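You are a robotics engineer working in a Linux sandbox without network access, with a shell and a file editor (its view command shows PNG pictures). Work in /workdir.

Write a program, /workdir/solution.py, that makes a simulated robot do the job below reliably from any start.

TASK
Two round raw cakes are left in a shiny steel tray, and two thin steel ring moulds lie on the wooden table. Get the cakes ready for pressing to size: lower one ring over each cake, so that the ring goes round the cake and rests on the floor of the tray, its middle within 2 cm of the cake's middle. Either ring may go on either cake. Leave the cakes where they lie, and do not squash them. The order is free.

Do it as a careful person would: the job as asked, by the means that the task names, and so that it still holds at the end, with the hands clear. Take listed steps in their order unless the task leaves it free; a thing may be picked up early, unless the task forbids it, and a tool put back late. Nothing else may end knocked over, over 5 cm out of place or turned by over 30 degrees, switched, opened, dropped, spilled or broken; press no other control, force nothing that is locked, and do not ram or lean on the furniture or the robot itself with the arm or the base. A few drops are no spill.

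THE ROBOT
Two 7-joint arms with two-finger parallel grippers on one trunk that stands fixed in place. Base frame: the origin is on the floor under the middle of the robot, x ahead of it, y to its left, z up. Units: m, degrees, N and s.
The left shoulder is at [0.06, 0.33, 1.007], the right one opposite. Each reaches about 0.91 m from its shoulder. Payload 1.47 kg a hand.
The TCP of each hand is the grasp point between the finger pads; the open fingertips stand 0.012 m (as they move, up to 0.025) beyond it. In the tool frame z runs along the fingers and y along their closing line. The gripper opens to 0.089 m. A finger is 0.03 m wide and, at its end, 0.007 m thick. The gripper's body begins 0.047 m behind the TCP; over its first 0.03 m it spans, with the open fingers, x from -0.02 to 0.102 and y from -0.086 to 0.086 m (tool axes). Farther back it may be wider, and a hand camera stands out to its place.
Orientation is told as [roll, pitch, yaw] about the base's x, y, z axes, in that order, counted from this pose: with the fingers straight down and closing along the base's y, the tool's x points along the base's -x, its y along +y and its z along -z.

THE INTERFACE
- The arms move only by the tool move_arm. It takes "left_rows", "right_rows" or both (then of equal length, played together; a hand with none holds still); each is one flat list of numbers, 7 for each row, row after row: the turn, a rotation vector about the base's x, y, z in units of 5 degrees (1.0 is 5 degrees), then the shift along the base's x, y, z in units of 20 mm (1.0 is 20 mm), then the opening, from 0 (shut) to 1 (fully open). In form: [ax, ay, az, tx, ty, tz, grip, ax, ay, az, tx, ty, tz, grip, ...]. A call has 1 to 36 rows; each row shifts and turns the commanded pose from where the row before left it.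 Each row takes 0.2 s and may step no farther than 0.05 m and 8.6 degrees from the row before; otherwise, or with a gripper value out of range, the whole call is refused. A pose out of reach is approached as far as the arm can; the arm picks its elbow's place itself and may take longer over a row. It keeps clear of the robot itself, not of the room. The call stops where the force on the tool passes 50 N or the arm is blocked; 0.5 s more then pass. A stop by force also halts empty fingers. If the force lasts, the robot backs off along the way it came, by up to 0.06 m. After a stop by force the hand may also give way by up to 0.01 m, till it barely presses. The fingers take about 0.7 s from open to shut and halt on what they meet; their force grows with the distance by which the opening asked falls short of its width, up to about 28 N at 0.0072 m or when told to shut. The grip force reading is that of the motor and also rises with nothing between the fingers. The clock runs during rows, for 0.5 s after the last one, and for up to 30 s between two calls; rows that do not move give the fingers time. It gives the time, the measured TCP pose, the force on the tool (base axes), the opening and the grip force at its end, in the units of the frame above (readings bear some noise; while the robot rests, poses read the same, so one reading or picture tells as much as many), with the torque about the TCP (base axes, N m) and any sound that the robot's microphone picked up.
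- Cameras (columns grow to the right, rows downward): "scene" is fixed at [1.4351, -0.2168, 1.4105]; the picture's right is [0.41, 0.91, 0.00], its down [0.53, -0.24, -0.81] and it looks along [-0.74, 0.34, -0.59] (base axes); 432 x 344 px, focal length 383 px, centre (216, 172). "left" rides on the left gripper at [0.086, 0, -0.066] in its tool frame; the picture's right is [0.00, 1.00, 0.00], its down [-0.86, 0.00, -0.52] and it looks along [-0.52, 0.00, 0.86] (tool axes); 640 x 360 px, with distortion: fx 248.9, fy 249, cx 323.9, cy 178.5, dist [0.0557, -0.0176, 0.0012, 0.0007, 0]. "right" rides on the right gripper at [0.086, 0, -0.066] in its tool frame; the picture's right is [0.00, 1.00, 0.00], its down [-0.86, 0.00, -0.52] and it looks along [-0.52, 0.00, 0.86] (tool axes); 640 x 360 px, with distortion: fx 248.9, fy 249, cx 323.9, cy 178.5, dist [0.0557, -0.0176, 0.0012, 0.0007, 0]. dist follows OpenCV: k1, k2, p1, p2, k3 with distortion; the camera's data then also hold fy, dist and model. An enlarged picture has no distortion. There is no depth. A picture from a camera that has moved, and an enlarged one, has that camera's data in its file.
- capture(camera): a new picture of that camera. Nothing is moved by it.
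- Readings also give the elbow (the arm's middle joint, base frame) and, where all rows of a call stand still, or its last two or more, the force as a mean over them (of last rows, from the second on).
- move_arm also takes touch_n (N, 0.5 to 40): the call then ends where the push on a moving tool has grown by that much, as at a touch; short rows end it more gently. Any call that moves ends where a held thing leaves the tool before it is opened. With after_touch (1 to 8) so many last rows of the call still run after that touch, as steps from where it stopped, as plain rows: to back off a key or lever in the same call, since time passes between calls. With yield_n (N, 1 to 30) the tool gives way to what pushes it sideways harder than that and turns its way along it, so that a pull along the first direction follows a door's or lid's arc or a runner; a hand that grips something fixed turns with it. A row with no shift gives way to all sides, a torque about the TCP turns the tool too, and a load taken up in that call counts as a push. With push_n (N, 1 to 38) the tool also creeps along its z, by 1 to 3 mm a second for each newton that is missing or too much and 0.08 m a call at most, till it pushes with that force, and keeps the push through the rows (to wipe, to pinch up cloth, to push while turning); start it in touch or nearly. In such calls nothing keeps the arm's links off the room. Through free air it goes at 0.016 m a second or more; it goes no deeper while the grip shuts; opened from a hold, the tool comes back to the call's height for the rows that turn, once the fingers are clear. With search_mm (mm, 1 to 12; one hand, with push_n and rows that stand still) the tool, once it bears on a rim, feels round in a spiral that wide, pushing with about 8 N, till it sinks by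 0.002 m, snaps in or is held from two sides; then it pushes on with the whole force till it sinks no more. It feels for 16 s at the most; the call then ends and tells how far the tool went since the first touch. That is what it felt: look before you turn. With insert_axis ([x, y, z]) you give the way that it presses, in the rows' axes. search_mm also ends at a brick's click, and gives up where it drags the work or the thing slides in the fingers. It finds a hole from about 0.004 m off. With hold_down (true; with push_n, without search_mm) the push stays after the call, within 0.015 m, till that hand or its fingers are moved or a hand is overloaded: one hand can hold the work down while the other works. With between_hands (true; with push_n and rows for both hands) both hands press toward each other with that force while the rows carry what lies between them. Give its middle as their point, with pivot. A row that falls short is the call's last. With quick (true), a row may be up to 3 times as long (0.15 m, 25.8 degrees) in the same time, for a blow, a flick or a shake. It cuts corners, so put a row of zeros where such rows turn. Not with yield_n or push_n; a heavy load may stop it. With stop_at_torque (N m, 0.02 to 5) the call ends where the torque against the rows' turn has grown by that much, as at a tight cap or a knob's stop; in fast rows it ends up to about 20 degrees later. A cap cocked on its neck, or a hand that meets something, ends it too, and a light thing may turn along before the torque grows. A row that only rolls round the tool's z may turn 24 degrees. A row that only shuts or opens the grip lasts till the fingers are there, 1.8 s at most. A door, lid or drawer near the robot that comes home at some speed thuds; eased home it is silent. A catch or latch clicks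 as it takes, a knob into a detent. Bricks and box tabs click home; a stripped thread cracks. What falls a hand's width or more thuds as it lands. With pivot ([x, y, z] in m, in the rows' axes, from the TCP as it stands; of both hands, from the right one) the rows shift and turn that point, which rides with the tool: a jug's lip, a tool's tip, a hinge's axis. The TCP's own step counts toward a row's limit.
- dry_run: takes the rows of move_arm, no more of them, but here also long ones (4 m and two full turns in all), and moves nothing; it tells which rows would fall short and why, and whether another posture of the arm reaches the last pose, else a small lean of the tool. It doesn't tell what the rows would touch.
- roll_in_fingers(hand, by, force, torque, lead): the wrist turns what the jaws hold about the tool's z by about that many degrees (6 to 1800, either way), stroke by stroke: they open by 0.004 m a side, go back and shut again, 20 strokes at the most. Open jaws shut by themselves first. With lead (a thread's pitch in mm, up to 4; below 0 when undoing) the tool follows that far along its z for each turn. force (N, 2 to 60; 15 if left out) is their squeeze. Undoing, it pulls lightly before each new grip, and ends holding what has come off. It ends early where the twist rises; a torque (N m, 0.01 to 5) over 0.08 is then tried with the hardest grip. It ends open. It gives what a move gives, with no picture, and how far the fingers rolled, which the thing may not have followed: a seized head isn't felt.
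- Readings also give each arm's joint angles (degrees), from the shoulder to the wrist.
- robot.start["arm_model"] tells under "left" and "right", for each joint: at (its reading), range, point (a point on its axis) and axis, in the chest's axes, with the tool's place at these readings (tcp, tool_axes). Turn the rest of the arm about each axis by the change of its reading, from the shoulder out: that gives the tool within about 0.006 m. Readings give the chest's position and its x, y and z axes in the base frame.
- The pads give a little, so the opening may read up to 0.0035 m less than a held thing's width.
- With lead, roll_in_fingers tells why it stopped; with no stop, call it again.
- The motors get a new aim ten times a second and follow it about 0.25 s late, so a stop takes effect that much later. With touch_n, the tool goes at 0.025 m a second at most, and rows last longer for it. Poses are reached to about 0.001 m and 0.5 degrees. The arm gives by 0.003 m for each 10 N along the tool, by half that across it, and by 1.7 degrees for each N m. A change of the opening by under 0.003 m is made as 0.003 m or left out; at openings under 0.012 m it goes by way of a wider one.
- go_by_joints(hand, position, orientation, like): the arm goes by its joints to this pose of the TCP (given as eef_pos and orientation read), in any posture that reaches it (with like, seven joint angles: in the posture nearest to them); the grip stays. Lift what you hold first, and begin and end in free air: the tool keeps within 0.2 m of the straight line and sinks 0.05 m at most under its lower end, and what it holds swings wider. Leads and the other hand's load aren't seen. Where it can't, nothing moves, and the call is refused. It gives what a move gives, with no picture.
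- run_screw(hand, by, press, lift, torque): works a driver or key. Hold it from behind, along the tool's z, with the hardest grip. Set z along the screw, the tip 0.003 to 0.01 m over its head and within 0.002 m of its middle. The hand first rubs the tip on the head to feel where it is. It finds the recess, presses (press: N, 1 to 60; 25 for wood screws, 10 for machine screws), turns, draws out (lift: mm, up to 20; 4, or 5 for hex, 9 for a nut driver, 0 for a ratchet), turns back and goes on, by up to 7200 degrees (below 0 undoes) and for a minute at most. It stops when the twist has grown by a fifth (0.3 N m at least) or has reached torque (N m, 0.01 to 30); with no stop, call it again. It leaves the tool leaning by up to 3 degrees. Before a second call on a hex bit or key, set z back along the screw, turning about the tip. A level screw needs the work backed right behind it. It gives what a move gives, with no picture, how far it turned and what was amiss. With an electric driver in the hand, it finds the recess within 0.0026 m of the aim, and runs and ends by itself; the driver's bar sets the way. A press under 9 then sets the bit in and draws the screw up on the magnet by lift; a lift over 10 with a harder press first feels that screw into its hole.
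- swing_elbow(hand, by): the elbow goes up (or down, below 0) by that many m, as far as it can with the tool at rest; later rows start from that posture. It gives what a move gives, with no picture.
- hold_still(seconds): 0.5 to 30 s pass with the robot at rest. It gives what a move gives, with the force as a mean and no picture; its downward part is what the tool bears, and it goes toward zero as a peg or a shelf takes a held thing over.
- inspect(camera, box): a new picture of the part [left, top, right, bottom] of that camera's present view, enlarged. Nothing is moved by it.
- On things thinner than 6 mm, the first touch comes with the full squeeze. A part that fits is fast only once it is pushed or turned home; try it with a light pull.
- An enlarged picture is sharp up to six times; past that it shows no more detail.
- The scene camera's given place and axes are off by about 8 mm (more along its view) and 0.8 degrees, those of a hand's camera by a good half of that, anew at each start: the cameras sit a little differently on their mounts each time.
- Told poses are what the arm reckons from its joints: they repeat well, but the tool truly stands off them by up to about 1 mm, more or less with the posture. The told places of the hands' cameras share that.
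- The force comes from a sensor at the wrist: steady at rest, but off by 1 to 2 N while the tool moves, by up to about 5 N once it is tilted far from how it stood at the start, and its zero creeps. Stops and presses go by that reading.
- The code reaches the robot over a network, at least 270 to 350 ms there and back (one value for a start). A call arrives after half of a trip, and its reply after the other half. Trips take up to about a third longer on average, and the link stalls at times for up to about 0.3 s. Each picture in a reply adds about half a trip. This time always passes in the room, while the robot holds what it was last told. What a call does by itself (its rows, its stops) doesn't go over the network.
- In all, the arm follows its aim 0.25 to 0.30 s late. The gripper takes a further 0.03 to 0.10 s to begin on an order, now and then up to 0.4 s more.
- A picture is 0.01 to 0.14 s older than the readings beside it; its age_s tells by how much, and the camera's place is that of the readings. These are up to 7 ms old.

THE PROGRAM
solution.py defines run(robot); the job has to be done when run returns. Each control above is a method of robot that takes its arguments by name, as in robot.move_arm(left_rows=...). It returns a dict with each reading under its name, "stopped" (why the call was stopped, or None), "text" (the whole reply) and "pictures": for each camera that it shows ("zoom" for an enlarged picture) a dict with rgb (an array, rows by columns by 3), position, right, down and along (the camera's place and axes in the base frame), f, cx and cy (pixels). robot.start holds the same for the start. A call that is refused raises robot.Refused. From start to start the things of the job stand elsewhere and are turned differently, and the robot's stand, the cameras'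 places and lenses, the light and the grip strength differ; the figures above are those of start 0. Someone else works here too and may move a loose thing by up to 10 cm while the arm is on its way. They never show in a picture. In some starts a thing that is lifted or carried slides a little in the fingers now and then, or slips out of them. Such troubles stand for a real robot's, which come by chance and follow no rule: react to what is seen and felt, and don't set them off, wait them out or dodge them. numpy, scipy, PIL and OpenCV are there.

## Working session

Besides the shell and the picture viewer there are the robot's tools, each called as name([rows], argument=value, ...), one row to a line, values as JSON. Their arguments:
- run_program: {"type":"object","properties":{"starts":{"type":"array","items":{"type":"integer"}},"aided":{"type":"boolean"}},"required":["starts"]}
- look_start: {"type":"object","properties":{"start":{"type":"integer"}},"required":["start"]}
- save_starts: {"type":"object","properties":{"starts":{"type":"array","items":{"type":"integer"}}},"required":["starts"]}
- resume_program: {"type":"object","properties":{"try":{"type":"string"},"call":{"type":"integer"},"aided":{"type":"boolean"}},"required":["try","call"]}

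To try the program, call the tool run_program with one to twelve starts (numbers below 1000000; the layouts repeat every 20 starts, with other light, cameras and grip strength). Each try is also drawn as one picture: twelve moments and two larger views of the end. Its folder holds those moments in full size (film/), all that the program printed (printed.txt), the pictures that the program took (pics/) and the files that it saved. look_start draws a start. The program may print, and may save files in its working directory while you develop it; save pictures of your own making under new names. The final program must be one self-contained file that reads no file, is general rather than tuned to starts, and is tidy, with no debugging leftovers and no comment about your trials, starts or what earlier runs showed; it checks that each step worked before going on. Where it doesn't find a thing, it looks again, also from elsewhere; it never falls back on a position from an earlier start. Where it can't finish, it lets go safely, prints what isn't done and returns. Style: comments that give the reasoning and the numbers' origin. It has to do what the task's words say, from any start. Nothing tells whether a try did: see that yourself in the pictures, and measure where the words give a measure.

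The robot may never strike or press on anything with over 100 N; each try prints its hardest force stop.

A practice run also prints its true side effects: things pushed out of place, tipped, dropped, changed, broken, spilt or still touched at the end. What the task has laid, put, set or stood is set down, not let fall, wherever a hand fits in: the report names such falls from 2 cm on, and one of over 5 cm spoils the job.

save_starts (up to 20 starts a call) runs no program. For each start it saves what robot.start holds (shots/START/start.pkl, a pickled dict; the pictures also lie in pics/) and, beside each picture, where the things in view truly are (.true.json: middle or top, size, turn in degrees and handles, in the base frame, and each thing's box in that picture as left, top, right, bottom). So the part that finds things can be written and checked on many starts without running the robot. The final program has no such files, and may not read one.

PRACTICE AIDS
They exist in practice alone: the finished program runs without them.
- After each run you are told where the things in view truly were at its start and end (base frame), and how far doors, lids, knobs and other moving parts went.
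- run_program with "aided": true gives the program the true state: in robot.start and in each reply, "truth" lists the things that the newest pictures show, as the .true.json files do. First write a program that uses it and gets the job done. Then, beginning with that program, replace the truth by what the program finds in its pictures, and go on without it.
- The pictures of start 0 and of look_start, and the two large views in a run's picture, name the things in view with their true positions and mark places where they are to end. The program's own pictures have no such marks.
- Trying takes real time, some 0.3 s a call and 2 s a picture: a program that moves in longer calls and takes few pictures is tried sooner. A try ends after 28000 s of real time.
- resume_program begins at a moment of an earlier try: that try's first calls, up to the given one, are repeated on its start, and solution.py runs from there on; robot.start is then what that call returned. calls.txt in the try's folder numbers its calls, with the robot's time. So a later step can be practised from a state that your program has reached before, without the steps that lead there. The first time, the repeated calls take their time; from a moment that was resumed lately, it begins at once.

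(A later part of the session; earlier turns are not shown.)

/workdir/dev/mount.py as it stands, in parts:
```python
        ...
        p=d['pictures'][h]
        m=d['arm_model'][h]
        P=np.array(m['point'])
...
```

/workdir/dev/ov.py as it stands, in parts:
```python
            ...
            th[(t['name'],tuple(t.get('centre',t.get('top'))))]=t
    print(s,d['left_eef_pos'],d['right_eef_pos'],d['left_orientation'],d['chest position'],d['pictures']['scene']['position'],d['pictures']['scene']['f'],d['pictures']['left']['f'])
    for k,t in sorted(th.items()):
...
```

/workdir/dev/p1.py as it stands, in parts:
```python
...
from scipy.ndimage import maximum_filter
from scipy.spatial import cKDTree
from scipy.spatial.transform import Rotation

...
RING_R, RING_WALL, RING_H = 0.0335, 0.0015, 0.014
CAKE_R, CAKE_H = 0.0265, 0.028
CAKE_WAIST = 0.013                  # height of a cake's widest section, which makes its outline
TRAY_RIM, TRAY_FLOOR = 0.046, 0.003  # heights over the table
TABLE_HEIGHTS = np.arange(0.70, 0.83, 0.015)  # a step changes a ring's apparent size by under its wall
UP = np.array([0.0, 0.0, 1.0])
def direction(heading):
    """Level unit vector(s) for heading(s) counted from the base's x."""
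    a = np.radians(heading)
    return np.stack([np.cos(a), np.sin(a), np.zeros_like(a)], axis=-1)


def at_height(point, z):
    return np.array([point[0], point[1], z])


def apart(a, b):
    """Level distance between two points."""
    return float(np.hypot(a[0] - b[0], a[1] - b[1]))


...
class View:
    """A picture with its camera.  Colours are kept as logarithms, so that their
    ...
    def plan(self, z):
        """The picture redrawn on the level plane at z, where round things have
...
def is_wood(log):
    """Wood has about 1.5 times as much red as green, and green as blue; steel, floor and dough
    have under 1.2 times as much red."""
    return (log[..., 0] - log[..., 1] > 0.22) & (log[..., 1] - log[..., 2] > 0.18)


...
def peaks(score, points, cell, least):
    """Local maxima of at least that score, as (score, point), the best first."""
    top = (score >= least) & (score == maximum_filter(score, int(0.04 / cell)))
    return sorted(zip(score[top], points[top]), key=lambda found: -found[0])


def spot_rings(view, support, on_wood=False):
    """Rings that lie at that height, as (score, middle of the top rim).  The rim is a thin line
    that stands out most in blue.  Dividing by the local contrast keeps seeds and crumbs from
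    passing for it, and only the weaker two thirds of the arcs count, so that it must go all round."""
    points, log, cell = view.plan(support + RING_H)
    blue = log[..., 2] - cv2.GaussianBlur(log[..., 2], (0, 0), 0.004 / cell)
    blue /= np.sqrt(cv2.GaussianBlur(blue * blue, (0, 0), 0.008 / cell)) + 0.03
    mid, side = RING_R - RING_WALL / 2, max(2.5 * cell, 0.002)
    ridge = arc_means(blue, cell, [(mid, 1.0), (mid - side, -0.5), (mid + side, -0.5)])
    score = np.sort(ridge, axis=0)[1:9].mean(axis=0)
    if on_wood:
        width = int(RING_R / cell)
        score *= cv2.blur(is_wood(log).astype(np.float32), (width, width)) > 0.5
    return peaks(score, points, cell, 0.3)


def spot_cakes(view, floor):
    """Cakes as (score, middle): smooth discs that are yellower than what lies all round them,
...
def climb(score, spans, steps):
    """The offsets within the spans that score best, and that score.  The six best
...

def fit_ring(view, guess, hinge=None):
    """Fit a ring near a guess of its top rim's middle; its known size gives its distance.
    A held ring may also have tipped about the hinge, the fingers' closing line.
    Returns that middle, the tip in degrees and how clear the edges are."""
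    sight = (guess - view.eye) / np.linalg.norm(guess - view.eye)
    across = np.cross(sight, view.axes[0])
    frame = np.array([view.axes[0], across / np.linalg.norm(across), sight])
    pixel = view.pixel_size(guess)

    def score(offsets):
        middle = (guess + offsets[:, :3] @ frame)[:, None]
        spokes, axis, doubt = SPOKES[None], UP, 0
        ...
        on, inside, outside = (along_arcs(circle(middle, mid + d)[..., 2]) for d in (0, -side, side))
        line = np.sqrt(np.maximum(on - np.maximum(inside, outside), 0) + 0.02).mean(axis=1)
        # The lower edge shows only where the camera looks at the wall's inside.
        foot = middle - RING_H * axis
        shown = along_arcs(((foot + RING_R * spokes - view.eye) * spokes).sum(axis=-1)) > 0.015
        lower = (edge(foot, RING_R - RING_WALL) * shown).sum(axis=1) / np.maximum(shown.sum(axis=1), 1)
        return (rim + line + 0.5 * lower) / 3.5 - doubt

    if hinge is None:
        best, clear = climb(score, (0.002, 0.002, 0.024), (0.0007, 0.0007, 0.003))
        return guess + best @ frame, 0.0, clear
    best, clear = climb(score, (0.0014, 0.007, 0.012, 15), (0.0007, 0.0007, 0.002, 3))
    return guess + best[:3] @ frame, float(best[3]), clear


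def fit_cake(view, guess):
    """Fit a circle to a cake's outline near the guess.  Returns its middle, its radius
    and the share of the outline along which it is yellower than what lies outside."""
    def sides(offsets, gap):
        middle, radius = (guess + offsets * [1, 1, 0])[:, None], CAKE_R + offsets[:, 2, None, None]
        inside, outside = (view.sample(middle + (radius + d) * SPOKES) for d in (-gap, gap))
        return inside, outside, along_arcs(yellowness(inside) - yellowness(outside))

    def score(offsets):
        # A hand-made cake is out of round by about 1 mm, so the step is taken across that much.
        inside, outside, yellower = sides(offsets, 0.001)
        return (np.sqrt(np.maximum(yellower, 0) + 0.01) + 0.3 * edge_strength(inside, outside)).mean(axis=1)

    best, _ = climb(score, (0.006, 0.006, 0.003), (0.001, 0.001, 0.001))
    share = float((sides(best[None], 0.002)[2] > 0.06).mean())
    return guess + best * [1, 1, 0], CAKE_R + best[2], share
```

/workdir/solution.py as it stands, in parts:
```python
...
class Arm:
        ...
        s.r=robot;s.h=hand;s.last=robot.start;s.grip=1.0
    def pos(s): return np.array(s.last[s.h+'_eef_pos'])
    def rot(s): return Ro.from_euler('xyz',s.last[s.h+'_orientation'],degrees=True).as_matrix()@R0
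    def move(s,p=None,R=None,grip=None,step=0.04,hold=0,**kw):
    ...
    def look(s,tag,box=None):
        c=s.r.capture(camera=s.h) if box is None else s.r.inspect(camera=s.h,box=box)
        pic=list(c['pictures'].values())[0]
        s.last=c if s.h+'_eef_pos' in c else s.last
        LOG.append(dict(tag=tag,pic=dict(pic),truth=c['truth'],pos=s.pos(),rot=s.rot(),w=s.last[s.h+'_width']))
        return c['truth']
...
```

```bash
cd /workdir; python3 - <<'E'
s=open('dev/p1.py').read()
s=s.replace("from scipy.spatial import cKDTree\n","from scipy.spatial import ConvexHull\n")
s=s.replace('''def fit_ring(view, guess, hinge=None):
    """Fit a ring near a guess of its top rim's middle; its known size gives its distance.
    A held ring may also have tipped about the hinge, the fingers' closing line.
    Returns that middle, the tip in degrees and how clear the edges are."""''','''def fit_ring(view, guess, slack, hinge=None):
    """Fit a ring near a guess of its top rim's middle; its known size gives its distance.
    slack says how far off the guess may be: to the picture's right, down it and along the sight.
    A held ring may also have tipped about the hinge, the fingers' closing line.
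    Returns that middle and the tip in degrees, or None if no ring is there."""''')
a=s.index("    if hinge is None:\n        best, clear"); b=s.index("def fit_cake")
s=s[:a]+'''    if hinge is None:
        best, clear = climb(score, slack, (0.0007, 0.0007, 0.003))
    else:
        best, clear = climb(score, (*slack, 15), (0.0007, 0.0007, 0.002, 3))
    # A ring's edges score 0.4 to 0.9; wood grain, shadows and seeds 0.2 to 0.3.
    return (guess + best[:3] @ frame, float(best[3:].sum())) if clear > 0.35 else None


'''+s[b:]
s=s.replace('''Returns its middle, its radius
    and the share of the outline along which it is yellower than what lies outside."""''','''Returns its middle, or None if the
    outline is not a cake's: a mirror image in the tray's wall is smaller, a glint is not yellow."""''')
s=s.replace('''    share = float((sides(best[None], 0.002)[2] > 0.06).mean())
    return guess + best * [1, 1, 0], CAKE_R + best[2], share
''','''    yellow_share = (sides(best[None], 0.002)[2] > 0.06).mean()
    return guess + best * [1, 1, 0] if yellow_share > 0.65 and best[2] > -0.0022 else None
''')
s=s.replace("return peaks(score, points, cell, 0.3)","return peaks(score, points, cell, 0.8)  # a ring scores about 2, clutter up to 0.6")
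s+='''

def largest_patch(mask):
    count, labels, stats, _ = cv2.connectedComponentsWithStats(mask.astype(np.uint8))
    return labels == 1 + stats[1:, cv2.CC_STAT_AREA].argmax() if count > 1 else mask


def inside_by(outline, points):
    """How far points lie inside a convex outline."""
    return -(points[..., :2] @ outline.equations[:, :2].T + outline.equations[:, 2]).max(axis=-1)


def obstacles(view, table, outline):
    """Points on the edges of whatever stands on the table, seen as breaks in the wood."""
    points, log, cell = view.plan(table)
    # Deep shadow has no colour and a glint on the wood is pale: both count as bare table.
    bare = (log[..., 0] - log[..., 1] > 0.17) | (log.max(axis=2) < np.log(60))
    gap = np.ones((int(0.008 / cell),) * 2, np.uint8)  # closes the rings, which are dealt with apart
    bare = largest_patch(cv2.morphologyEx(bare.astype(np.uint8), cv2.MORPH_CLOSE, gap)).astype(np.uint8)
    edge = points[cv2.dilate(bare, np.ones((3, 3), np.uint8)) > bare]
    right, down, along = ((edge - view.eye) @ view.axes.T).T
    behind_fingers = (down > 0.1 * along) & (np.abs(right) > 0.3 * along)
    edge = edge[(inside_by(outline, edge) > 0.02) & ~behind_fingers]
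    # An edge as high as the tray's rim truly lies nearer to the camera than it seems.
    return np.vstack([edge, edge + (view.eye - edge) * TRAY_RIM / (view.eye[2] - table)])
'''
open('dev/p1.py','w').write(s)
E
cat > dev/p2.py <<'E'


# ---------------------------------------------------------------- moving

FULL_OPENING = 0.089
# 8 mm short of the ring gives the full squeeze, yet fingers that lose it halt clear of a cake.
RING_OPENING = 2 * RING_R - 0.008
LEAN = 31.0                  # the hand camera's own slant: at this lean it looks straight down
LEANS = (LEAN, 36.0, 41.0)   # each step adds 15 mm of reach; past these the hand's back nears the tray's rim
TRAVEL = 0.10                # the TCP's height over the table that clears the tray by 3 cm
FINGERS_DOWN = np.diag([-1.0, 1.0, -1.0])      # the tool's axes at orientation [0, 0, 0]
CAMERA_IN_TOOL = np.array([0.086, 0.0, -0.066])
ELBOW_OUT = [60, 20, -45, 115, 45, 45, -40]    # a posture far from every joint's limit, for either arm


class Setback(Exception):
    """A step did not work; the message says how."""


def leaning(heading, lean):
    """Tool axes with the fingers leaning toward the heading and the camera on the upper side."""
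    ahead, a = direction(heading), np.radians(lean)
    x, z = np.cos(a) * ahead + np.sin(a) * UP, np.sin(a) * ahead - np.cos(a) * UP
    return np.column_stack([x, np.cross(z, x), z])


def turned(axes, about, degrees):
    return Rotation.from_rotvec(about * degrees, degrees=True).as_matrix() @ axes


def turn_between(start, end):
    return Rotation.from_matrix(end @ start.T).as_rotvec(degrees=True)


def fingertip_drop(opening, lean):
    """How far the lowest corner of a 30 mm wide fingertip lies under the TCP.  The fingers swing
    on 55 mm links, which carries the tips from 12 mm beyond the TCP (open) to 25 mm (shut)."""
    aside = 0.0355 - (FULL_OPENING - opening) / 2
    beyond = np.sqrt(0.055 ** 2 - aside ** 2) - 0.030
    return beyond * np.cos(np.radians(lean)) + 0.015 * np.sin(np.radians(lean))


class Hand:
    """One arm with its gripper and camera."""

    def __init__(self, robot, side):
        self.robot, self.side = robot, side
        self.shoulder = np.add(robot.start["chest position"], robot.start["arm_model"][side]["point"][0])
        self.outward = 1 if side == "left" else -1
        self.mount = np.zeros(3)  # what the camera's told place is off by, in tool axes
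        self.calibrated = False
        self.opening = FULL_OPENING
        self.read(robot.start)
        self.aim = self.pos, self.axes

    def read(self, reply):
        self.pos = np.array(reply[self.side + "_eef_pos"])
        angles = reply[self.side + "_orientation"]
        self.axes = Rotation.from_euler("xyz", angles, degrees=True).as_matrix() @ FINGERS_DOWN
        self.width = reply[self.side + "_width"]

    def look(self):
        reply = self.robot.capture(camera=self.side)
        self.read(reply)
        return View(reply["pictures"][self.side], self.axes @ self.mount)

    def holds_ring(self):
        return self.opening < FULL_OPENING and abs(self.width - 2 * RING_R) < 0.004

    def heading_to(self, point):
        return np.degrees(np.arctan2(point[1] - self.shoulder[1], point[0] - self.shoulder[0]))

    def reaches(self, pos, axes):
        """From the arm's model: the wrist lies 0.247 behind the TCP and 0.076 off
        the tool's axis, and the stretched arm spans 0.649, of which 9 mm are spared."""
        gap = self.shoulder - (pos - 0.247 * axes[:, 2])
        along = gap @ axes[:, 2]
        return np.hypot(along, np.sqrt(gap @ gap - along ** 2) - 0.076) < 0.640

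    def send(self, pos, axes, step, touch=None):
        """One straight move in rows of that length; returns why it stopped, or None.  Rows count
        from the last aim, so that is tracked; the measured pose strays from it by 1 mm."""
        had_ring = self.holds_ring()
        shift, turn = pos - self.aim[0], turn_between(self.aim[1], axes)
        count = int(max(1, np.ceil(np.linalg.norm(shift) / step), np.ceil(np.linalg.norm(turn) / 8)))
        row = [float(v) for v in (*turn / count / 5, *shift / count / 0.02, self.opening / FULL_OPENING)]
        stopped = None
        while count and not stopped:
            rows = min(count, 36)
            count -= rows
            reply = self.robot.move_arm(**{self.side + "_rows": row * rows}, **({"touch_n": touch} if touch else {}))
            self.read(reply)
            stopped = reply["stopped"]
        miss, twist = self.pos - pos, turn_between(axes, self.axes)
        trust = 1.0 if stopped or np.linalg.norm(miss) > 0.003 or np.linalg.norm(twist) > 1.5 else 0.25
        self.aim = pos + trust * miss, turned(axes, twist, trust)
        if had_ring and self.opening < FULL_OPENING and not self.holds_ring():
            raise Setback("the ring slipped out of the fingers")
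        return stopped

    def go(self, pos, axes=None, step=0.04):
        """Move through free air, and make sure of having arrived."""
        axes = self.aim[1] if axes is None else axes
        for _ in range(3):
            stopped = self.send(pos, axes, step)
            if stopped:
                raise Setback(f"the {self.side} arm {stopped}")
            if np.linalg.norm(self.pos - pos) < 0.003 and np.linalg.norm(turn_between(axes, self.axes)) < 1.5:
                return
        raise Setback(f"the {self.side} arm falls short of {np.round(pos, 3)}")

    def feel_toward(self, pos, step):
        """Move until something is touched; tells whether it was.  3 N is just over the sensor's error."""
        return self.send(pos, self.aim[1], step, touch=3.0) is not None

    def set_opening(self, opening):
        self.opening = opening
        self.send(*self.aim, step=1.0)

    def rise_to(self, z):
        if self.pos[2] < z - 0.005:
            self.go(at_height(self.aim[0], z), step=0.02)

    def pose_over(self, point, z):
        """The pose that puts the camera at height z over a point, or as near to that as is in reach."""
        heading = self.heading_to(point)
        axes = leaning(heading, LEAN)
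        pos = at_height(point, z) - axes @ CAMERA_IN_TOOL
        while not self.reaches(pos, axes) and apart(pos, self.shoulder) > 0.3:
            pos = pos - 0.01 * direction(heading)
        return pos, axes

    def look_from_over(self, point, z):
        self.go(*self.pose_over(point, z))
        return self.look()

    def unfold(self, point, z):
        """Take up the working posture, so that the arm's start posture has no say in what follows."""
        pos, axes = self.pose_over(point, z)
        self.rise_to(pos[2])
        angles = Rotation.from_matrix(axes @ FINGERS_DOWN).as_euler("xyz", degrees=True)
        try:
            self.read(self.robot.go_by_joints(hand=self.side, position=pos.tolist(),
                                              orientation=angles.tolist(), like=ELBOW_OUT))
            self.aim = self.pos, self.axes
        except self.robot.Refused:
            self.go(pos, axes)

    def park(self):
        """Wait above shoulder height on the hand's own side, out of the other arm's way and sight."""
        self.rise_to(self.shoulder[2] - 0.05)
        self.go(self.shoulder + [0.33, 0.09 * self.outward, 0.11])


# ---------------------------------------------------------------- the job

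# Camera places that cover what the arms can reach, the middle first.  From 1.2 m a
# picture spans about 1.1 by 0.6 m of a table, and a ring is still 38 pixels wide.
SURVEY = [(0.50, -0.08, 1.20), (0.68, 0.02, 1.20), (0.72, -0.12, 1.08), (0.62, 0.12, 1.08),
          (0.40, 0.04, 1.10), (0.55, -0.30, 1.15)]
MOVED_AT_MOST = 0.12  # another person may move a thing by 0.10


class Job:
    def __init__(self, robot):
        self.hands = [Hand(robot, "right"), Hand(robot, "left")]
        self.hand = self.hands[0]
        self.table = None        # height of the table's top
        self.outline = None      # its convex outline
        self.walls = None        # edges of what stands on it
        self.rings = []          # loose rings, by the middles of their top rims
        self.cakes = []
        self.ringed = [False, False]
        self.taken_from = None   # the pose in which the held ring was gripped

    @property
    def floor(self):
        return self.table + TRAY_FLOOR

    def take_over(self, hand):
        """Let that hand work, with the other one out of the way."""
        next(other for other in self.hands if other is not hand).park()
        self.hand = hand
        hand.unfold(SURVEY[0], SURVEY[0][2])

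    # ---- finding things

    def loose_rings(self, view):
        """Rings on the table or on the tray's floor that are not round a cake.  Until the camera
        is calibrated the table's height is only good to 2 cm, so more heights are tried."""
        offsets = (0.0, TRAY_FLOOR) if self.hand.calibrated else np.arange(-0.02, 0.021, 0.005)
        spots = [spot for offset in offsets for spot in spot_rings(view, self.table + offset)]
        rings = []
        for _, point in sorted(spots, key=lambda spot: -spot[0]):
            if (all(apart(point, ring) > RING_R for ring in rings) and inside_by(self.outline, point) > -0.01
                    and all(apart(point, cake) > CAKE_R for cake in self.cakes)):
                rings.append(point)
        return rings

    def survey(self):
        """Look over the table from one place after another, until all that is still needed is found."""
        self.rings, views, wood, refuted = [], [], [], []
        for count, place in enumerate(SURVEY, 1):
            views.append(self.hand.look_from_over(place, place[2]))
            if self.table is None:
                # The height at which a ring on wood has its true size is the table's.
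                spots = [(score, z) for z in TABLE_HEIGHTS for score, _ in spot_rings(views[-1], z, on_wood=True)]
                self.table = max(spots)[1] if spots else None
            if self.table is None or count < 2:  # one view may be spoilt by glare or the fingers
                continue
            fresh = views[len(wood):]
            for view in fresh:
                points, log, _ = view.plan(self.table)
                wood.append(points[largest_patch(is_wood(log))][:, :2])
            self.outline = ConvexHull(np.vstack(wood))
            self.walls = np.vstack([obstacles(view, self.table, self.outline) for view in views])
            for view in fresh:
                self.rings += [r for r in self.loose_rings(view) if all(apart(r, k) > RING_R for k in self.rings)]
            spots = [spot for view in fresh for spot in spot_cakes(view, self.floor)]
            for _, point in sorted(spots, key=lambda spot: -spot[0])[:6]:
                if (len(self.cakes) < 2 and inside_by(self.outline, point) > CAKE_R
                        and all(apart(point, known) > 1.5 * CAKE_R for known in self.cakes + refuted)):
                    cake = self.cake_in(self.look_closely_at(point), point, 0.03, self.cakes)
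                    (refuted if cake is None else self.cakes).append(point if cake is None else cake)
            if len(self.cakes) == 2 and len(self.rings) >= self.ringed.count(False):
                return

    def look_closely_at(self, point):
        self.hand.rise_to(self.table + TRAVEL)
        return self.hand.look_from_over(point, self.table + 0.22)

    def cake_in(self, view, near, within, others):
        """The cake in a close view that lies nearest to where it is expected, or None."""
        spots = [point for _, point in spot_cakes(view, self.floor)] + [at_height(near, self.floor + CAKE_WAIST)]
        for point in sorted(spots, key=lambda spot: apart(spot, near)):
            if apart(point, near) < within and all(apart(point, other) > 1.5 * CAKE_R for other in others):
                cake = fit_cake(view, point)
                if cake is not None:
                    return cake
        return None

    def track_cake(self, view, index):
        cake = self.cake_in(view, self.cakes[index], MOVED_AT_MOST, self.cakes[:index] + self.cakes[index + 1:])
        if cake is None:
            self.cakes, self.ringed = [], [False, False]
            raise Setback("a cake is not to be seen where it lay")
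        self.cakes[index] = cake
        return cake

    def check_cake(self, index):
        """See whether a ring lies round that cake and flat on the tray's floor."""
        view = self.look_closely_at(self.cakes[index])
        cake = self.track_cake(view, index)
        seat = at_height(cake, self.floor + RING_H)
        fit = fit_ring(view, seat, (0.009, 0.009, 0.012))
        # A ring that is caught on the cake's shoulder has its middle 7 mm or more too high.
        self.ringed[index] = fit is not None and abs(fit[0][2] - seat[2]) < 0.005
        return apart(fit[0], cake) if self.ringed[index] else None

    def measure_ring(self, near, within):
        """Take a picture and fit the loose ring that lies within that distance of a point."""
        view = self.hand.look()
        spots = [ring for ring in self.loose_rings(view) if apart(ring, near) < within]
        fit = fit_ring(view, min(spots, key=lambda ring: apart(ring, near)) if spots else near, (0.002, 0.002, 0.009))
        if fit is None:
            raise Setback("the ring is no longer where it lay")
        return fit[0]

    def measure_held(self, view, in_tool):
        """The held ring's place and tip, given its last place in tool axes; it may have slid down."""
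        hand = self.hand
        fit = fit_ring(view, hand.pos + hand.axes @ in_tool - 0.003 * UP, (0.0021, 0.007, 0.010), hand.axes[:, 1])
        if fit is None:
            raise Setback("the ring is not to be seen in the fingers")
        return fit

    def calibrate(self, ring, axes):
        """The camera sits up to 1 cm off its told place.  Swing the hand about the ring: that
        error swings with it while the ring stays put, which tells the two apart."""
        hand = self.hand
        offset = axes.T @ (UP * (TRAVEL - RING_H))
        ahead = np.cross(UP, axes[:, 1])
        seen, poses = [], []
        for about, degrees in ((UP, 30), (ahead, 20), (UP, -30), (ahead, -20), (UP, 0)):
            swung = turned(axes, about, degrees)
            if hand.reaches(ring + swung @ offset, swung):
                hand.go(ring + swung @ offset, swung)
                seen.append(self.measure_ring(ring, 0.025))
                poses.append(hand.axes)
        # ring = seen + pose @ error, for each pose; a weak pull toward no error keeps it well posed.
        matrix = np.vstack([np.hstack([np.eye(3), -pose]) for pose in poses] + [0.1 * np.eye(6)[3:]])
        target = np.concatenate(seen + [np.zeros(3)])
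        solution = np.linalg.lstsq(matrix, target, rcond=None)[0]
        if np.abs(matrix @ solution - target).max() > 0.003:  # thrice the arm's own error
            raise Setback("the ring moved while the camera was being calibrated")
        hand.mount += solution[3:]
        hand.calibrated = True
        self.table = solution[2] - RING_H - (TRAY_FLOOR if any(self.ringed) and ring[2] < 0 else 0)
        return solution[:3]

    # ---- planning

    def clear_axes(self, hand, target, lean, walls):
        """The tool axes, in reach at a ring or cake, that leave the open fingers most room.
        None if there are none, or if a finger would come down on another ring or a cake."""
        others = [p for p in self.rings + self.cakes if apart(p, target) > CAKE_R]
        natural, best = hand.heading_to(target), (-np.inf, None)
        for swing in range(-60, 61, 4):
            axes, ahead = leaning(natural + swing, lean), direction(natural + swing)

            def room(points, back, wide):
                """Distance to the ground under the fingers, negative within it."""
                offset = np.reshape(points, (-1, 3)) - target
                along, aside = offset @ ahead, np.abs(offset @ axes[:, 1])
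                out = np.array([np.maximum(-back - along, along - 0.022), np.maximum(RING_R - aside, aside - wide)])
                distance = np.where((out < 0).all(axis=0), out.max(axis=0), np.hypot(*np.maximum(out, 0)))
                return distance.min(initial=1.0)

            # The leaning fingers spread back and outward with height: first their
            # extent at a ring's height, then at the tray rim's.
            to_things, to_walls = room(others, 0.016, 0.054) - RING_R, room(walls, 0.04, 0.075)
            tips = target + np.outer((-0.048, 0.048), axes[:, 1])
            if (to_things > 0 and inside_by(self.outline, tips).max() > 0.012  # one tip must find the table
                    and all(hand.reaches(at_height(target + 0.012 * ahead, self.table + z), axes)
                            for z in (0.02, TRAVEL))):
                # More than 3 cm of room gains nothing, and a swing of 10 degrees has to win 1 mm.
                merit = min(2 * to_things, to_walls, 0.03) - 0.0001 * abs(swing)
                best = max(best, (merit, axes), key=lambda choice: choice[0])
        return best[1]

    def plan_transfer(self, cake):
        """The hand, lean and ring for that cake: the working hand and the least lean if they will do."""
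        for hand in sorted(self.hands, key=lambda h: h is not self.hand):
            for lean in LEANS:
                if self.clear_axes(hand, cake, lean, self.walls) is not None:
                    for ring in sorted(self.rings, key=lambda r: apart(r, cake)):
                        if self.clear_axes(hand, ring, lean, self.walls) is not None:
                            return hand, lean, ring
        self.rings = []
        raise Setback("no hand can take a ring to the cake")

    # ---- doing

    def grip_ring(self, ring, lean):
        """Take the ring that lies at or near that place; returns its place in tool axes."""
        hand = self.hand
        # From a little behind the ring, the fingers hide none of its surroundings.
        view = hand.look_from_over(ring - 0.04 * direction(hand.heading_to(ring)), self.table + 0.30)
        self.rings = sorted(self.loose_rings(view), key=lambda r: apart(r, ring))
        if not self.rings:
            raise Setback("no loose ring is in view")
        ring = self.rings[0]
        axes = self.clear_axes(hand, ring, lean, obstacles(view, self.table, self.outline))
        if axes is None:
            raise Setback("the fingers have no room at the ring")
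        hand.go(at_height(ring, self.table + TRAVEL), axes)
        ring = self.measure_ring(ring, 0.02)
        if not hand.calibrated:
            ring = self.calibrate(ring, axes)

        # The ring may be moved at any time: look again just above it, and once more around it.
        open_drop = fingertip_drop(FULL_OPENING, lean)
        if hand.feel_toward(at_height(ring, ring[2] + open_drop + 0.015), 0.005):
            raise Setback("something is in the fingers' way")
        ring = self.measure_ring(ring, 0.008)
        touched = hand.feel_toward(at_height(ring, ring[2] - RING_H + open_drop - 0.008), 0.002)
        ring = self.measure_ring(ring, 0.008)
        support = hand.pos[2] - open_drop
        error = support + RING_H - ring[2]
        if not touched or abs(error) > 0.007:  # half a ring's height
            raise Setback("the fingertips did not come down beside the ring")
        # The touch is a better measure of height than the camera, so it corrects that.
        hand.mount += hand.axes.T @ (error * UP)
        if support < self.table + 0.002 or self.taken_from is None:
            self.table = support
        ring = ring + error * UP

        # The tips end 1 mm over the table, for the deepest hold on the low wall.
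        hand.go(at_height(ring, support + fingertip_drop(2 * RING_R, lean) + 0.001), axes)
        hand.set_opening(RING_OPENING)
        if not hand.holds_ring():
            raise Setback("the fingers did not shut on the ring")
        self.taken_from = hand.aim
        return hand.axes.T @ (ring - hand.pos) * [1, 0, 1]  # shutting centres it between the fingers

    def lift_ring(self, in_tool, insist):
        """Lift the ring over the height of the tray's rim, with 12 mm to spare for a slide.
        A ring that has slid hangs by its last few mm, so it is better taken afresh."""
        hand = self.hand
        clear = self.table + TRAY_RIM + 0.012 + RING_H
        hand.rise_to(clear - (hand.axes @ in_tool)[2])
        ring, tip = self.measure_held(hand.look(), in_tool)
        slid = np.linalg.norm(ring - hand.pos - hand.axes @ in_tool)
        if (slid > 0.0035 or abs(tip) > 8) and not insist:
            raise Setback(f"the ring slid {slid * 1000:.0f} mm in the fingers")
        return hand.axes.T @ (ring - hand.pos), clear

    def set_ring(self, index, in_tool, height, lean):
        """Carry the ring to a cake, with its top at that height, and lower it round the cake."""
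        hand = self.hand
        for _ in range(3):  # follows a cake that has been moved
            expected = self.cakes[index]
            axes = self.clear_axes(hand, expected, lean, self.walls)
            if axes is None:
                raise Setback("the cake lies out of the hand's reach")
            # From 12 mm beyond the cake, the camera sees all of it through the ring.
            beyond = at_height(expected, height) + 0.012 * np.cross(UP, axes[:, 1])
            hand.go(beyond - axes @ in_tool, axes, step=0.03)
            view = hand.look()
            cake = self.track_cake(view, index)
            if apart(cake, expected) < 0.012:
                break
        ring, tip = self.measure_held(view, in_tool)

        # Ring and cake are measured in one picture, so the camera's errors cancel.  The ring has
        # 5 mm of play to each side; it goes down only once it is within 2 mm of the middle.
        above = self.floor + CAKE_H + 0.006 + RING_H
        for _ in range(6):
            in_tool = hand.axes.T @ (ring - hand.pos)
            if abs(tip) > 5:
                axes = turned(axes, axes[:, 1], -tip)
            hand.rise_to(above - (axes @ in_tool)[2])
            hand.go(at_height(cake, above) - axes @ in_tool, axes, step=0.02)
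            view = hand.look()
            cake = self.track_cake(view, index)
            ring, tip = self.measure_held(view, in_tool)
            if apart(ring, cake) > 0.002 or abs(tip) > 8:
                continue
            # At 6 mm a second, the arm's lag adds too little to the touch to dent a cake.
            in_tool = hand.axes.T @ (ring - hand.pos)
            hand.feel_toward(at_height(cake, self.floor + RING_H - 0.005) - hand.axes @ in_tool, 0.0012)
            ring, tip = self.measure_held(hand.look(), in_tool + hand.axes.T @ (0.003 * UP))
            if ring[2] - RING_H < self.floor + 0.004:
                hand.set_opening(FULL_OPENING)
                self.rings = [r for r in self.rings if apart(r, self.taken_from[0]) > RING_R]
                return
        raise Setback("the ring would not go down round the cake")

    def let_go(self):
        """Put a ring that is still held back where it lay, open the fingers and rise clear."""
        hand = self.hand
        if hand.holds_ring():
            pos, axes = self.taken_from
            try:
                if apart(hand.pos, pos) > 0.01:
                    hand.rise_to(self.table + TRAVEL)
                    hand.go(at_height(pos, self.table + TRAVEL), axes, step=0.03)
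                hand.feel_toward(pos - 0.005 * UP, 0.003)
            except Setback as setback:
                print(f"While putting the ring back, {setback}.")
        if hand.opening < FULL_OPENING:
            hand.set_opening(FULL_OPENING)
        if self.table is not None:
            hand.rise_to(self.table + TRAVEL)

    def advance(self, insist):
        """Bring one more ring to its cake; returns whether the job is then done."""
        if len(self.cakes) < 2 or not self.rings and not all(self.ringed):
            self.survey()
            if len(self.cakes) < 2:
                raise Setback(f"{len(self.cakes)} of the 2 cakes are found")
            if not self.rings:  # a ring that has slipped may have landed in its place
                for index in range(2):
                    self.check_cake(index)
                if not all(self.ringed):
                    raise Setback("no loose ring is found")
        if not all(self.ringed):
            index = self.ringed.index(False)
            hand, lean, ring = self.plan_transfer(self.cakes[index])
            if hand is not self.hand:
                self.take_over(hand)
            self.set_ring(index, *self.lift_ring(self.grip_ring(ring, lean), insist), lean)
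            if self.check_cake(index) is None:
                raise Setback("the ring is not seen lying round its cake")
        if all(self.ringed):
            gaps = [self.check_cake(index) for index in range(2)]
            if all(self.ringed):
                print("Both rings lie round their cakes, %.0f and %.0f mm off the middle." % tuple(1000 * g for g in gaps))
        return all(self.ringed)


def run(robot):
    job = Job(robot)
    slides = 0
    try:
        job.take_over(job.hand)
        for _ in range(10):  # two rounds do the job; the rest are for setbacks
            try:
                if job.advance(insist=slides >= 3):
                    break
            except (Setback, robot.Refused) as setback:
                print(f"Setback: {setback}.")
                slides += "slid" in str(setback)
                job.let_go()
        job.hand.rise_to(job.hand.shoulder[2])
    except (Setback, robot.Refused) as setback:
        print(f"Stopping: {setback}.")
    if not all(job.ringed):
        print(f"Not done: {job.ringed.count(False)} of the 2 cakes have no ring round them.")
E
sed -i 's/ - (TRAY_FLOOR if any(self.ringed) and ring\[2\] < 0 else 0)//' dev/p2.py
cat > dev/dbg.py <<'E'


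# ---- DEV WRAPPER
import pickle, sys as _sys
_LOG=[]; _TXT=[]; _T={'truth':[]}
def _say(*a): _TXT.append(' '.join(str(x) for x in a))
def _tn(name,p):
    c=[t for t in _T['truth'] if t['name']==name]
    if not c or p is None: return None
    t=min(c,key=lambda t:np.linalg.norm(np.array(t['centre'])-p))
    T=np.array(t['centre'])+(0.007*UP if name=='ring mould' else 0)
    return np.round((p-T)*1000,1), t.get('tilt')
class _Proxy:
    def __init__(s,r): s._r=r; s.start=r.start; s.Refused=r.Refused
    def __getattr__(s,k):
        f=getattr(s._r,k)
        def g(**kw):
            who='<'.join(_sys._getframe(i).f_code.co_name for i in (2,3))
            try: l=f(**kw)
            except s._r.Refused as e: _say('REFUSED',k,e); raise
            h=kw.get('hand') or kw.get('camera') or ('left' if 'left_rows' in kw else 'right')
            if k=='capture':
                _T['truth']=l.get('truth',[])
                _LOG.append(dict(tag=who,t=l['t'],pic=dict(l['pictures'][h]),truth=_T['truth'],pos=np.array(l[h+'_eef_pos']),ori=l[h+'_orientation'],w=l[h+'_width']))
                _say('  pic',len(_LOG)-1,who)
            else:
                _say('t',l['t'],who,l[h+'_eef_pos'],l[h+'_orientation'],'F',l[h+'_wrist_force'],'w',l[h+'_width'],'q',np.round(l[h+'_joint angles']).astype(int),(l['stopped'] or '')[:75])
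            return l
        return g
def _wrap(cls,name,post):
    f=getattr(cls,name)
    def g(self,*a,**k):
        r=f(self,*a,**k); _say('   ',name,post(self,r,a)); return r
    setattr(cls,name,g)
_wrap(Job,'measure_ring',lambda s,r,a:(np.round(r,4),_tn('ring mould',r)))
_wrap(Job,'measure_held',lambda s,r,a:(np.round((r[0]-s.hand.pos)*1000,1),round(r[1],1),_tn('ring mould',r[0])))
_wrap(Job,'track_cake',lambda s,r,a:(np.round(r,4),_tn('raw cake',r)))
_wrap(Job,'calibrate',lambda s,r,a:(np.round(s.hand.mount*1000,1),round(s.table,4),_tn('ring mould',r)))
_wrap(Job,'grip_ring',lambda s,r,a:(np.round(s.hand.mount*1000,1),round(s.table,4)))
_wrap(Job,'survey',lambda s,r,a:(s.table,np.round(s.rings,3).tolist(),np.round(s.cakes,3).tolist()))
_run=run; _print=print
def print(*a): _say('PRINT',*a); _print(*a)
def run(robot):
    try: _run(_Proxy(robot))
    finally:
        open('log.txt','w').write('\n'.join(_TXT)+'\n')
        pickle.dump(_LOG,open('log.pkl','wb'))
E
cat dev/p1.py dev/p2.py > dev/src.py; cat dev/src.py dev/dbg.py > solution.py; python3 -c "import solution"
```

```text
(no output)
```

run_program(starts=[2,8,7], aided=true)

```text
start 2: the program crashed; ended at 10 s after 5 calls; force stops 0; side effects: none; picture: runs/004_start2/film.png
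truly, at the start (base frame, m): ring mould middle [0.525, -0.102, 0.767], turned 162.0 degrees; tray bottom top [0.841, 0.147, 0.763], turned -44.0 degrees; ring mould middle [0.64, -0.157, 0.767], turned -60.0 degrees; raw cake middle [0.671, 0.088, 0.777]; raw cake middle [0.771, -0.011, 0.775]; dough lump middle [0.772, -0.265, 0.771]; steel tray middle [0.841, 0.147, 0.783], turned -44.0 degrees
truly, at the end (base frame, m): ring mould middle [0.525, -0.102, 0.767], turned 162.0 degrees; tray bottom top [0.841, 0.147, 0.763], turned -44.0 degrees; ring mould middle [0.64, -0.157, 0.767], turned -60.0 degrees; raw cake middle [0.671, 0.088, 0.777]; raw cake middle [0.771, -0.011, 0.775]
Traceback (most recent call last):
  File "solution.py", line 805, in run
    try: _run(_Proxy(robot))
         ~~~~^^^^^^^^^^^^^^^
  File "solution.py", line 751, in run
    if job.advance(insist=slides >= 3):
       ~~~~~~~~~~~^^^^^^^^^^^^^^^^^^^^
  File "solution.py", line 721, in advance
    self.survey()
    ~~~~~~~~~~~^^
  File "solution.py", line 794, in g
    r=f(self,*a,**k); _say('   ',name,post(self,r,a)); return r
  File "solution.py", line 466, in survey
    views.append(self.hand.look_from_over(place, place[2]))
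                 ~~~~~~~~~~~~~~~~~~~~~~~~^^^^^^^^^^^^^^^^^
  File "solution.py", line 397, in look_from_over
    return self.look()
           ~~~~~~~~~^^
  File "solution.py", line 325, in look
    reply = self.robot.capture(camera=self.side)
  File "solution.py", line 785, in g
    _LOG.append(dict(tag=who,t=l['t'],pic=dict(l['pictures'][h]),truth=_T['truth'],pos=np.array(l[h+'_eef_pos']),ori=l[h+'_orientation'],w=l[h+'_width']))
                               ~^^^^^
KeyError: 't'

start 8: the program crashed; ended at 9 s after 5 calls; force stops 0; side effects: none; picture: runs/004_start8/film.png
truly, at the start (base frame, m): ring mould middle [0.535, -0.035, 0.767], turned 134.0 degrees; tray bottom top [0.841, 0.217, 0.763], turned -44.0 degrees; ring mould middle [0.638, -0.128, 0.767], turned -18.0 degrees; raw cake middle [0.671, 0.159, 0.777]; raw cake middle [0.771, 0.059, 0.775]
truly, at the end (base frame, m): ring mould middle [0.535, -0.035, 0.767], turned 134.0 degrees; tray bottom top [0.841, 0.217, 0.763], turned -44.0 degrees; ring mould middle [0.638, -0.128, 0.767], turned -18.0 degrees; raw cake middle [0.671, 0.159, 0.777]; raw cake middle [0.771, 0.059, 0.775]
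Traceback (most recent call last):
  File "solution.py", line 805, in run
    try: _run(_Proxy(robot))
         ~~~~^^^^^^^^^^^^^^^
  File "solution.py", line 751, in run
    if job.advance(insist=slides >= 3):
       ~~~~~~~~~~~^^^^^^^^^^^^^^^^^^^^
  File "solution.py", line 721, in advance
    self.survey()
    ~~~~~~~~~~~^^
  File "solution.py", line 794, in g
    r=f(self,*a,**k); _say('   ',name,post(self,r,a)); return r
  File "solution.py", line 466, in survey
    views.append(self.hand.look_from_over(place, place[2]))
                 ~~~~~~~~~~~~~~~~~~~~~~~~^^^^^^^^^^^^^^^^^
  File "solution.py", line 397, in look_from_over
    return self.look()
           ~~~~~~~~~^^
  File "solution.py", line 325, in look
    reply = self.robot.capture(camera=self.side)
  File "solution.py", line 785, in g
    _LOG.append(dict(tag=who,t=l['t'],pic=dict(l['pictures'][h]),truth=_T['truth'],pos=np.array(l[h+'_eef_pos']),ori=l[h+'_orientation'],w=l[h+'_width']))
                               ~^^^^^
KeyError: 't'

start 7: the program crashed; ended at 11 s after 5 calls; force stops 0; side effects: none; picture: runs/004_start7/film.png
truly, at the start (base frame, m): ring mould middle [0.348, 0.016, 0.767], turned 109.0 degrees; tray bottom top [0.77, 0.147, 0.763], turned -44.0 degrees; ring mould middle [0.52, -0.116, 0.767], turned 60.0 degrees; raw cake middle [0.601, 0.088, 0.777]; raw cake middle [0.7, -0.011, 0.775]; dough lump middle [0.702, -0.265, 0.771]; dough strip middle [0.813, -0.416, 0.769]; steel tray middle [0.77, 0.147, 0.783], turned -44.0 degrees
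truly, at the end (base frame, m): ring mould middle [0.348, 0.016, 0.767], turned 109.0 degrees; tray bottom top [0.77, 0.147, 0.763], turned -44.0 degrees; ring mould middle [0.52, -0.116, 0.767], turned 60.0 degrees; raw cake middle [0.601, 0.088, 0.777]; raw cake middle [0.7, -0.011, 0.775]; dough lump middle [0.702, -0.265, 0.771]
Traceback (most recent call last):
  File "solution.py", line 805, in run
    try: _run(_Proxy(robot))
         ~~~~^^^^^^^^^^^^^^^
  File "solution.py", line 751, in run
    if job.advance(insist=slides >= 3):
       ~~~~~~~~~~~^^^^^^^^^^^^^^^^^^^^
  File "solution.py", line 721, in advance
    self.survey()
    ~~~~~~~~~~~^^
  File "solution.py", line 794, in g
    r=f(self,*a,**k); _say('   ',name,post(self,r,a)); return r
  File "solution.py", line 466, in survey
    views.append(self.hand.look_from_over(place, place[2]))
                 ~~~~~~~~~~~~~~~~~~~~~~~~^^^^^^^^^^^^^^^^^
  File "solution.py", line 397, in look_from_over
    return self.look()
           ~~~~~~~~~^^
  File "solution.py", line 325, in look
    reply = self.robot.capture(camera=self.side)
  File "solution.py", line 785, in g
    _LOG.append(dict(tag=who,t=l['t'],pic=dict(l['pictures'][h]),truth=_T['truth'],pos=np.array(l[h+'_eef_pos']),ori=l[h+'_orientation'],w=l[h+'_width']))
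                               ~^^^^^
KeyError: 't'
```

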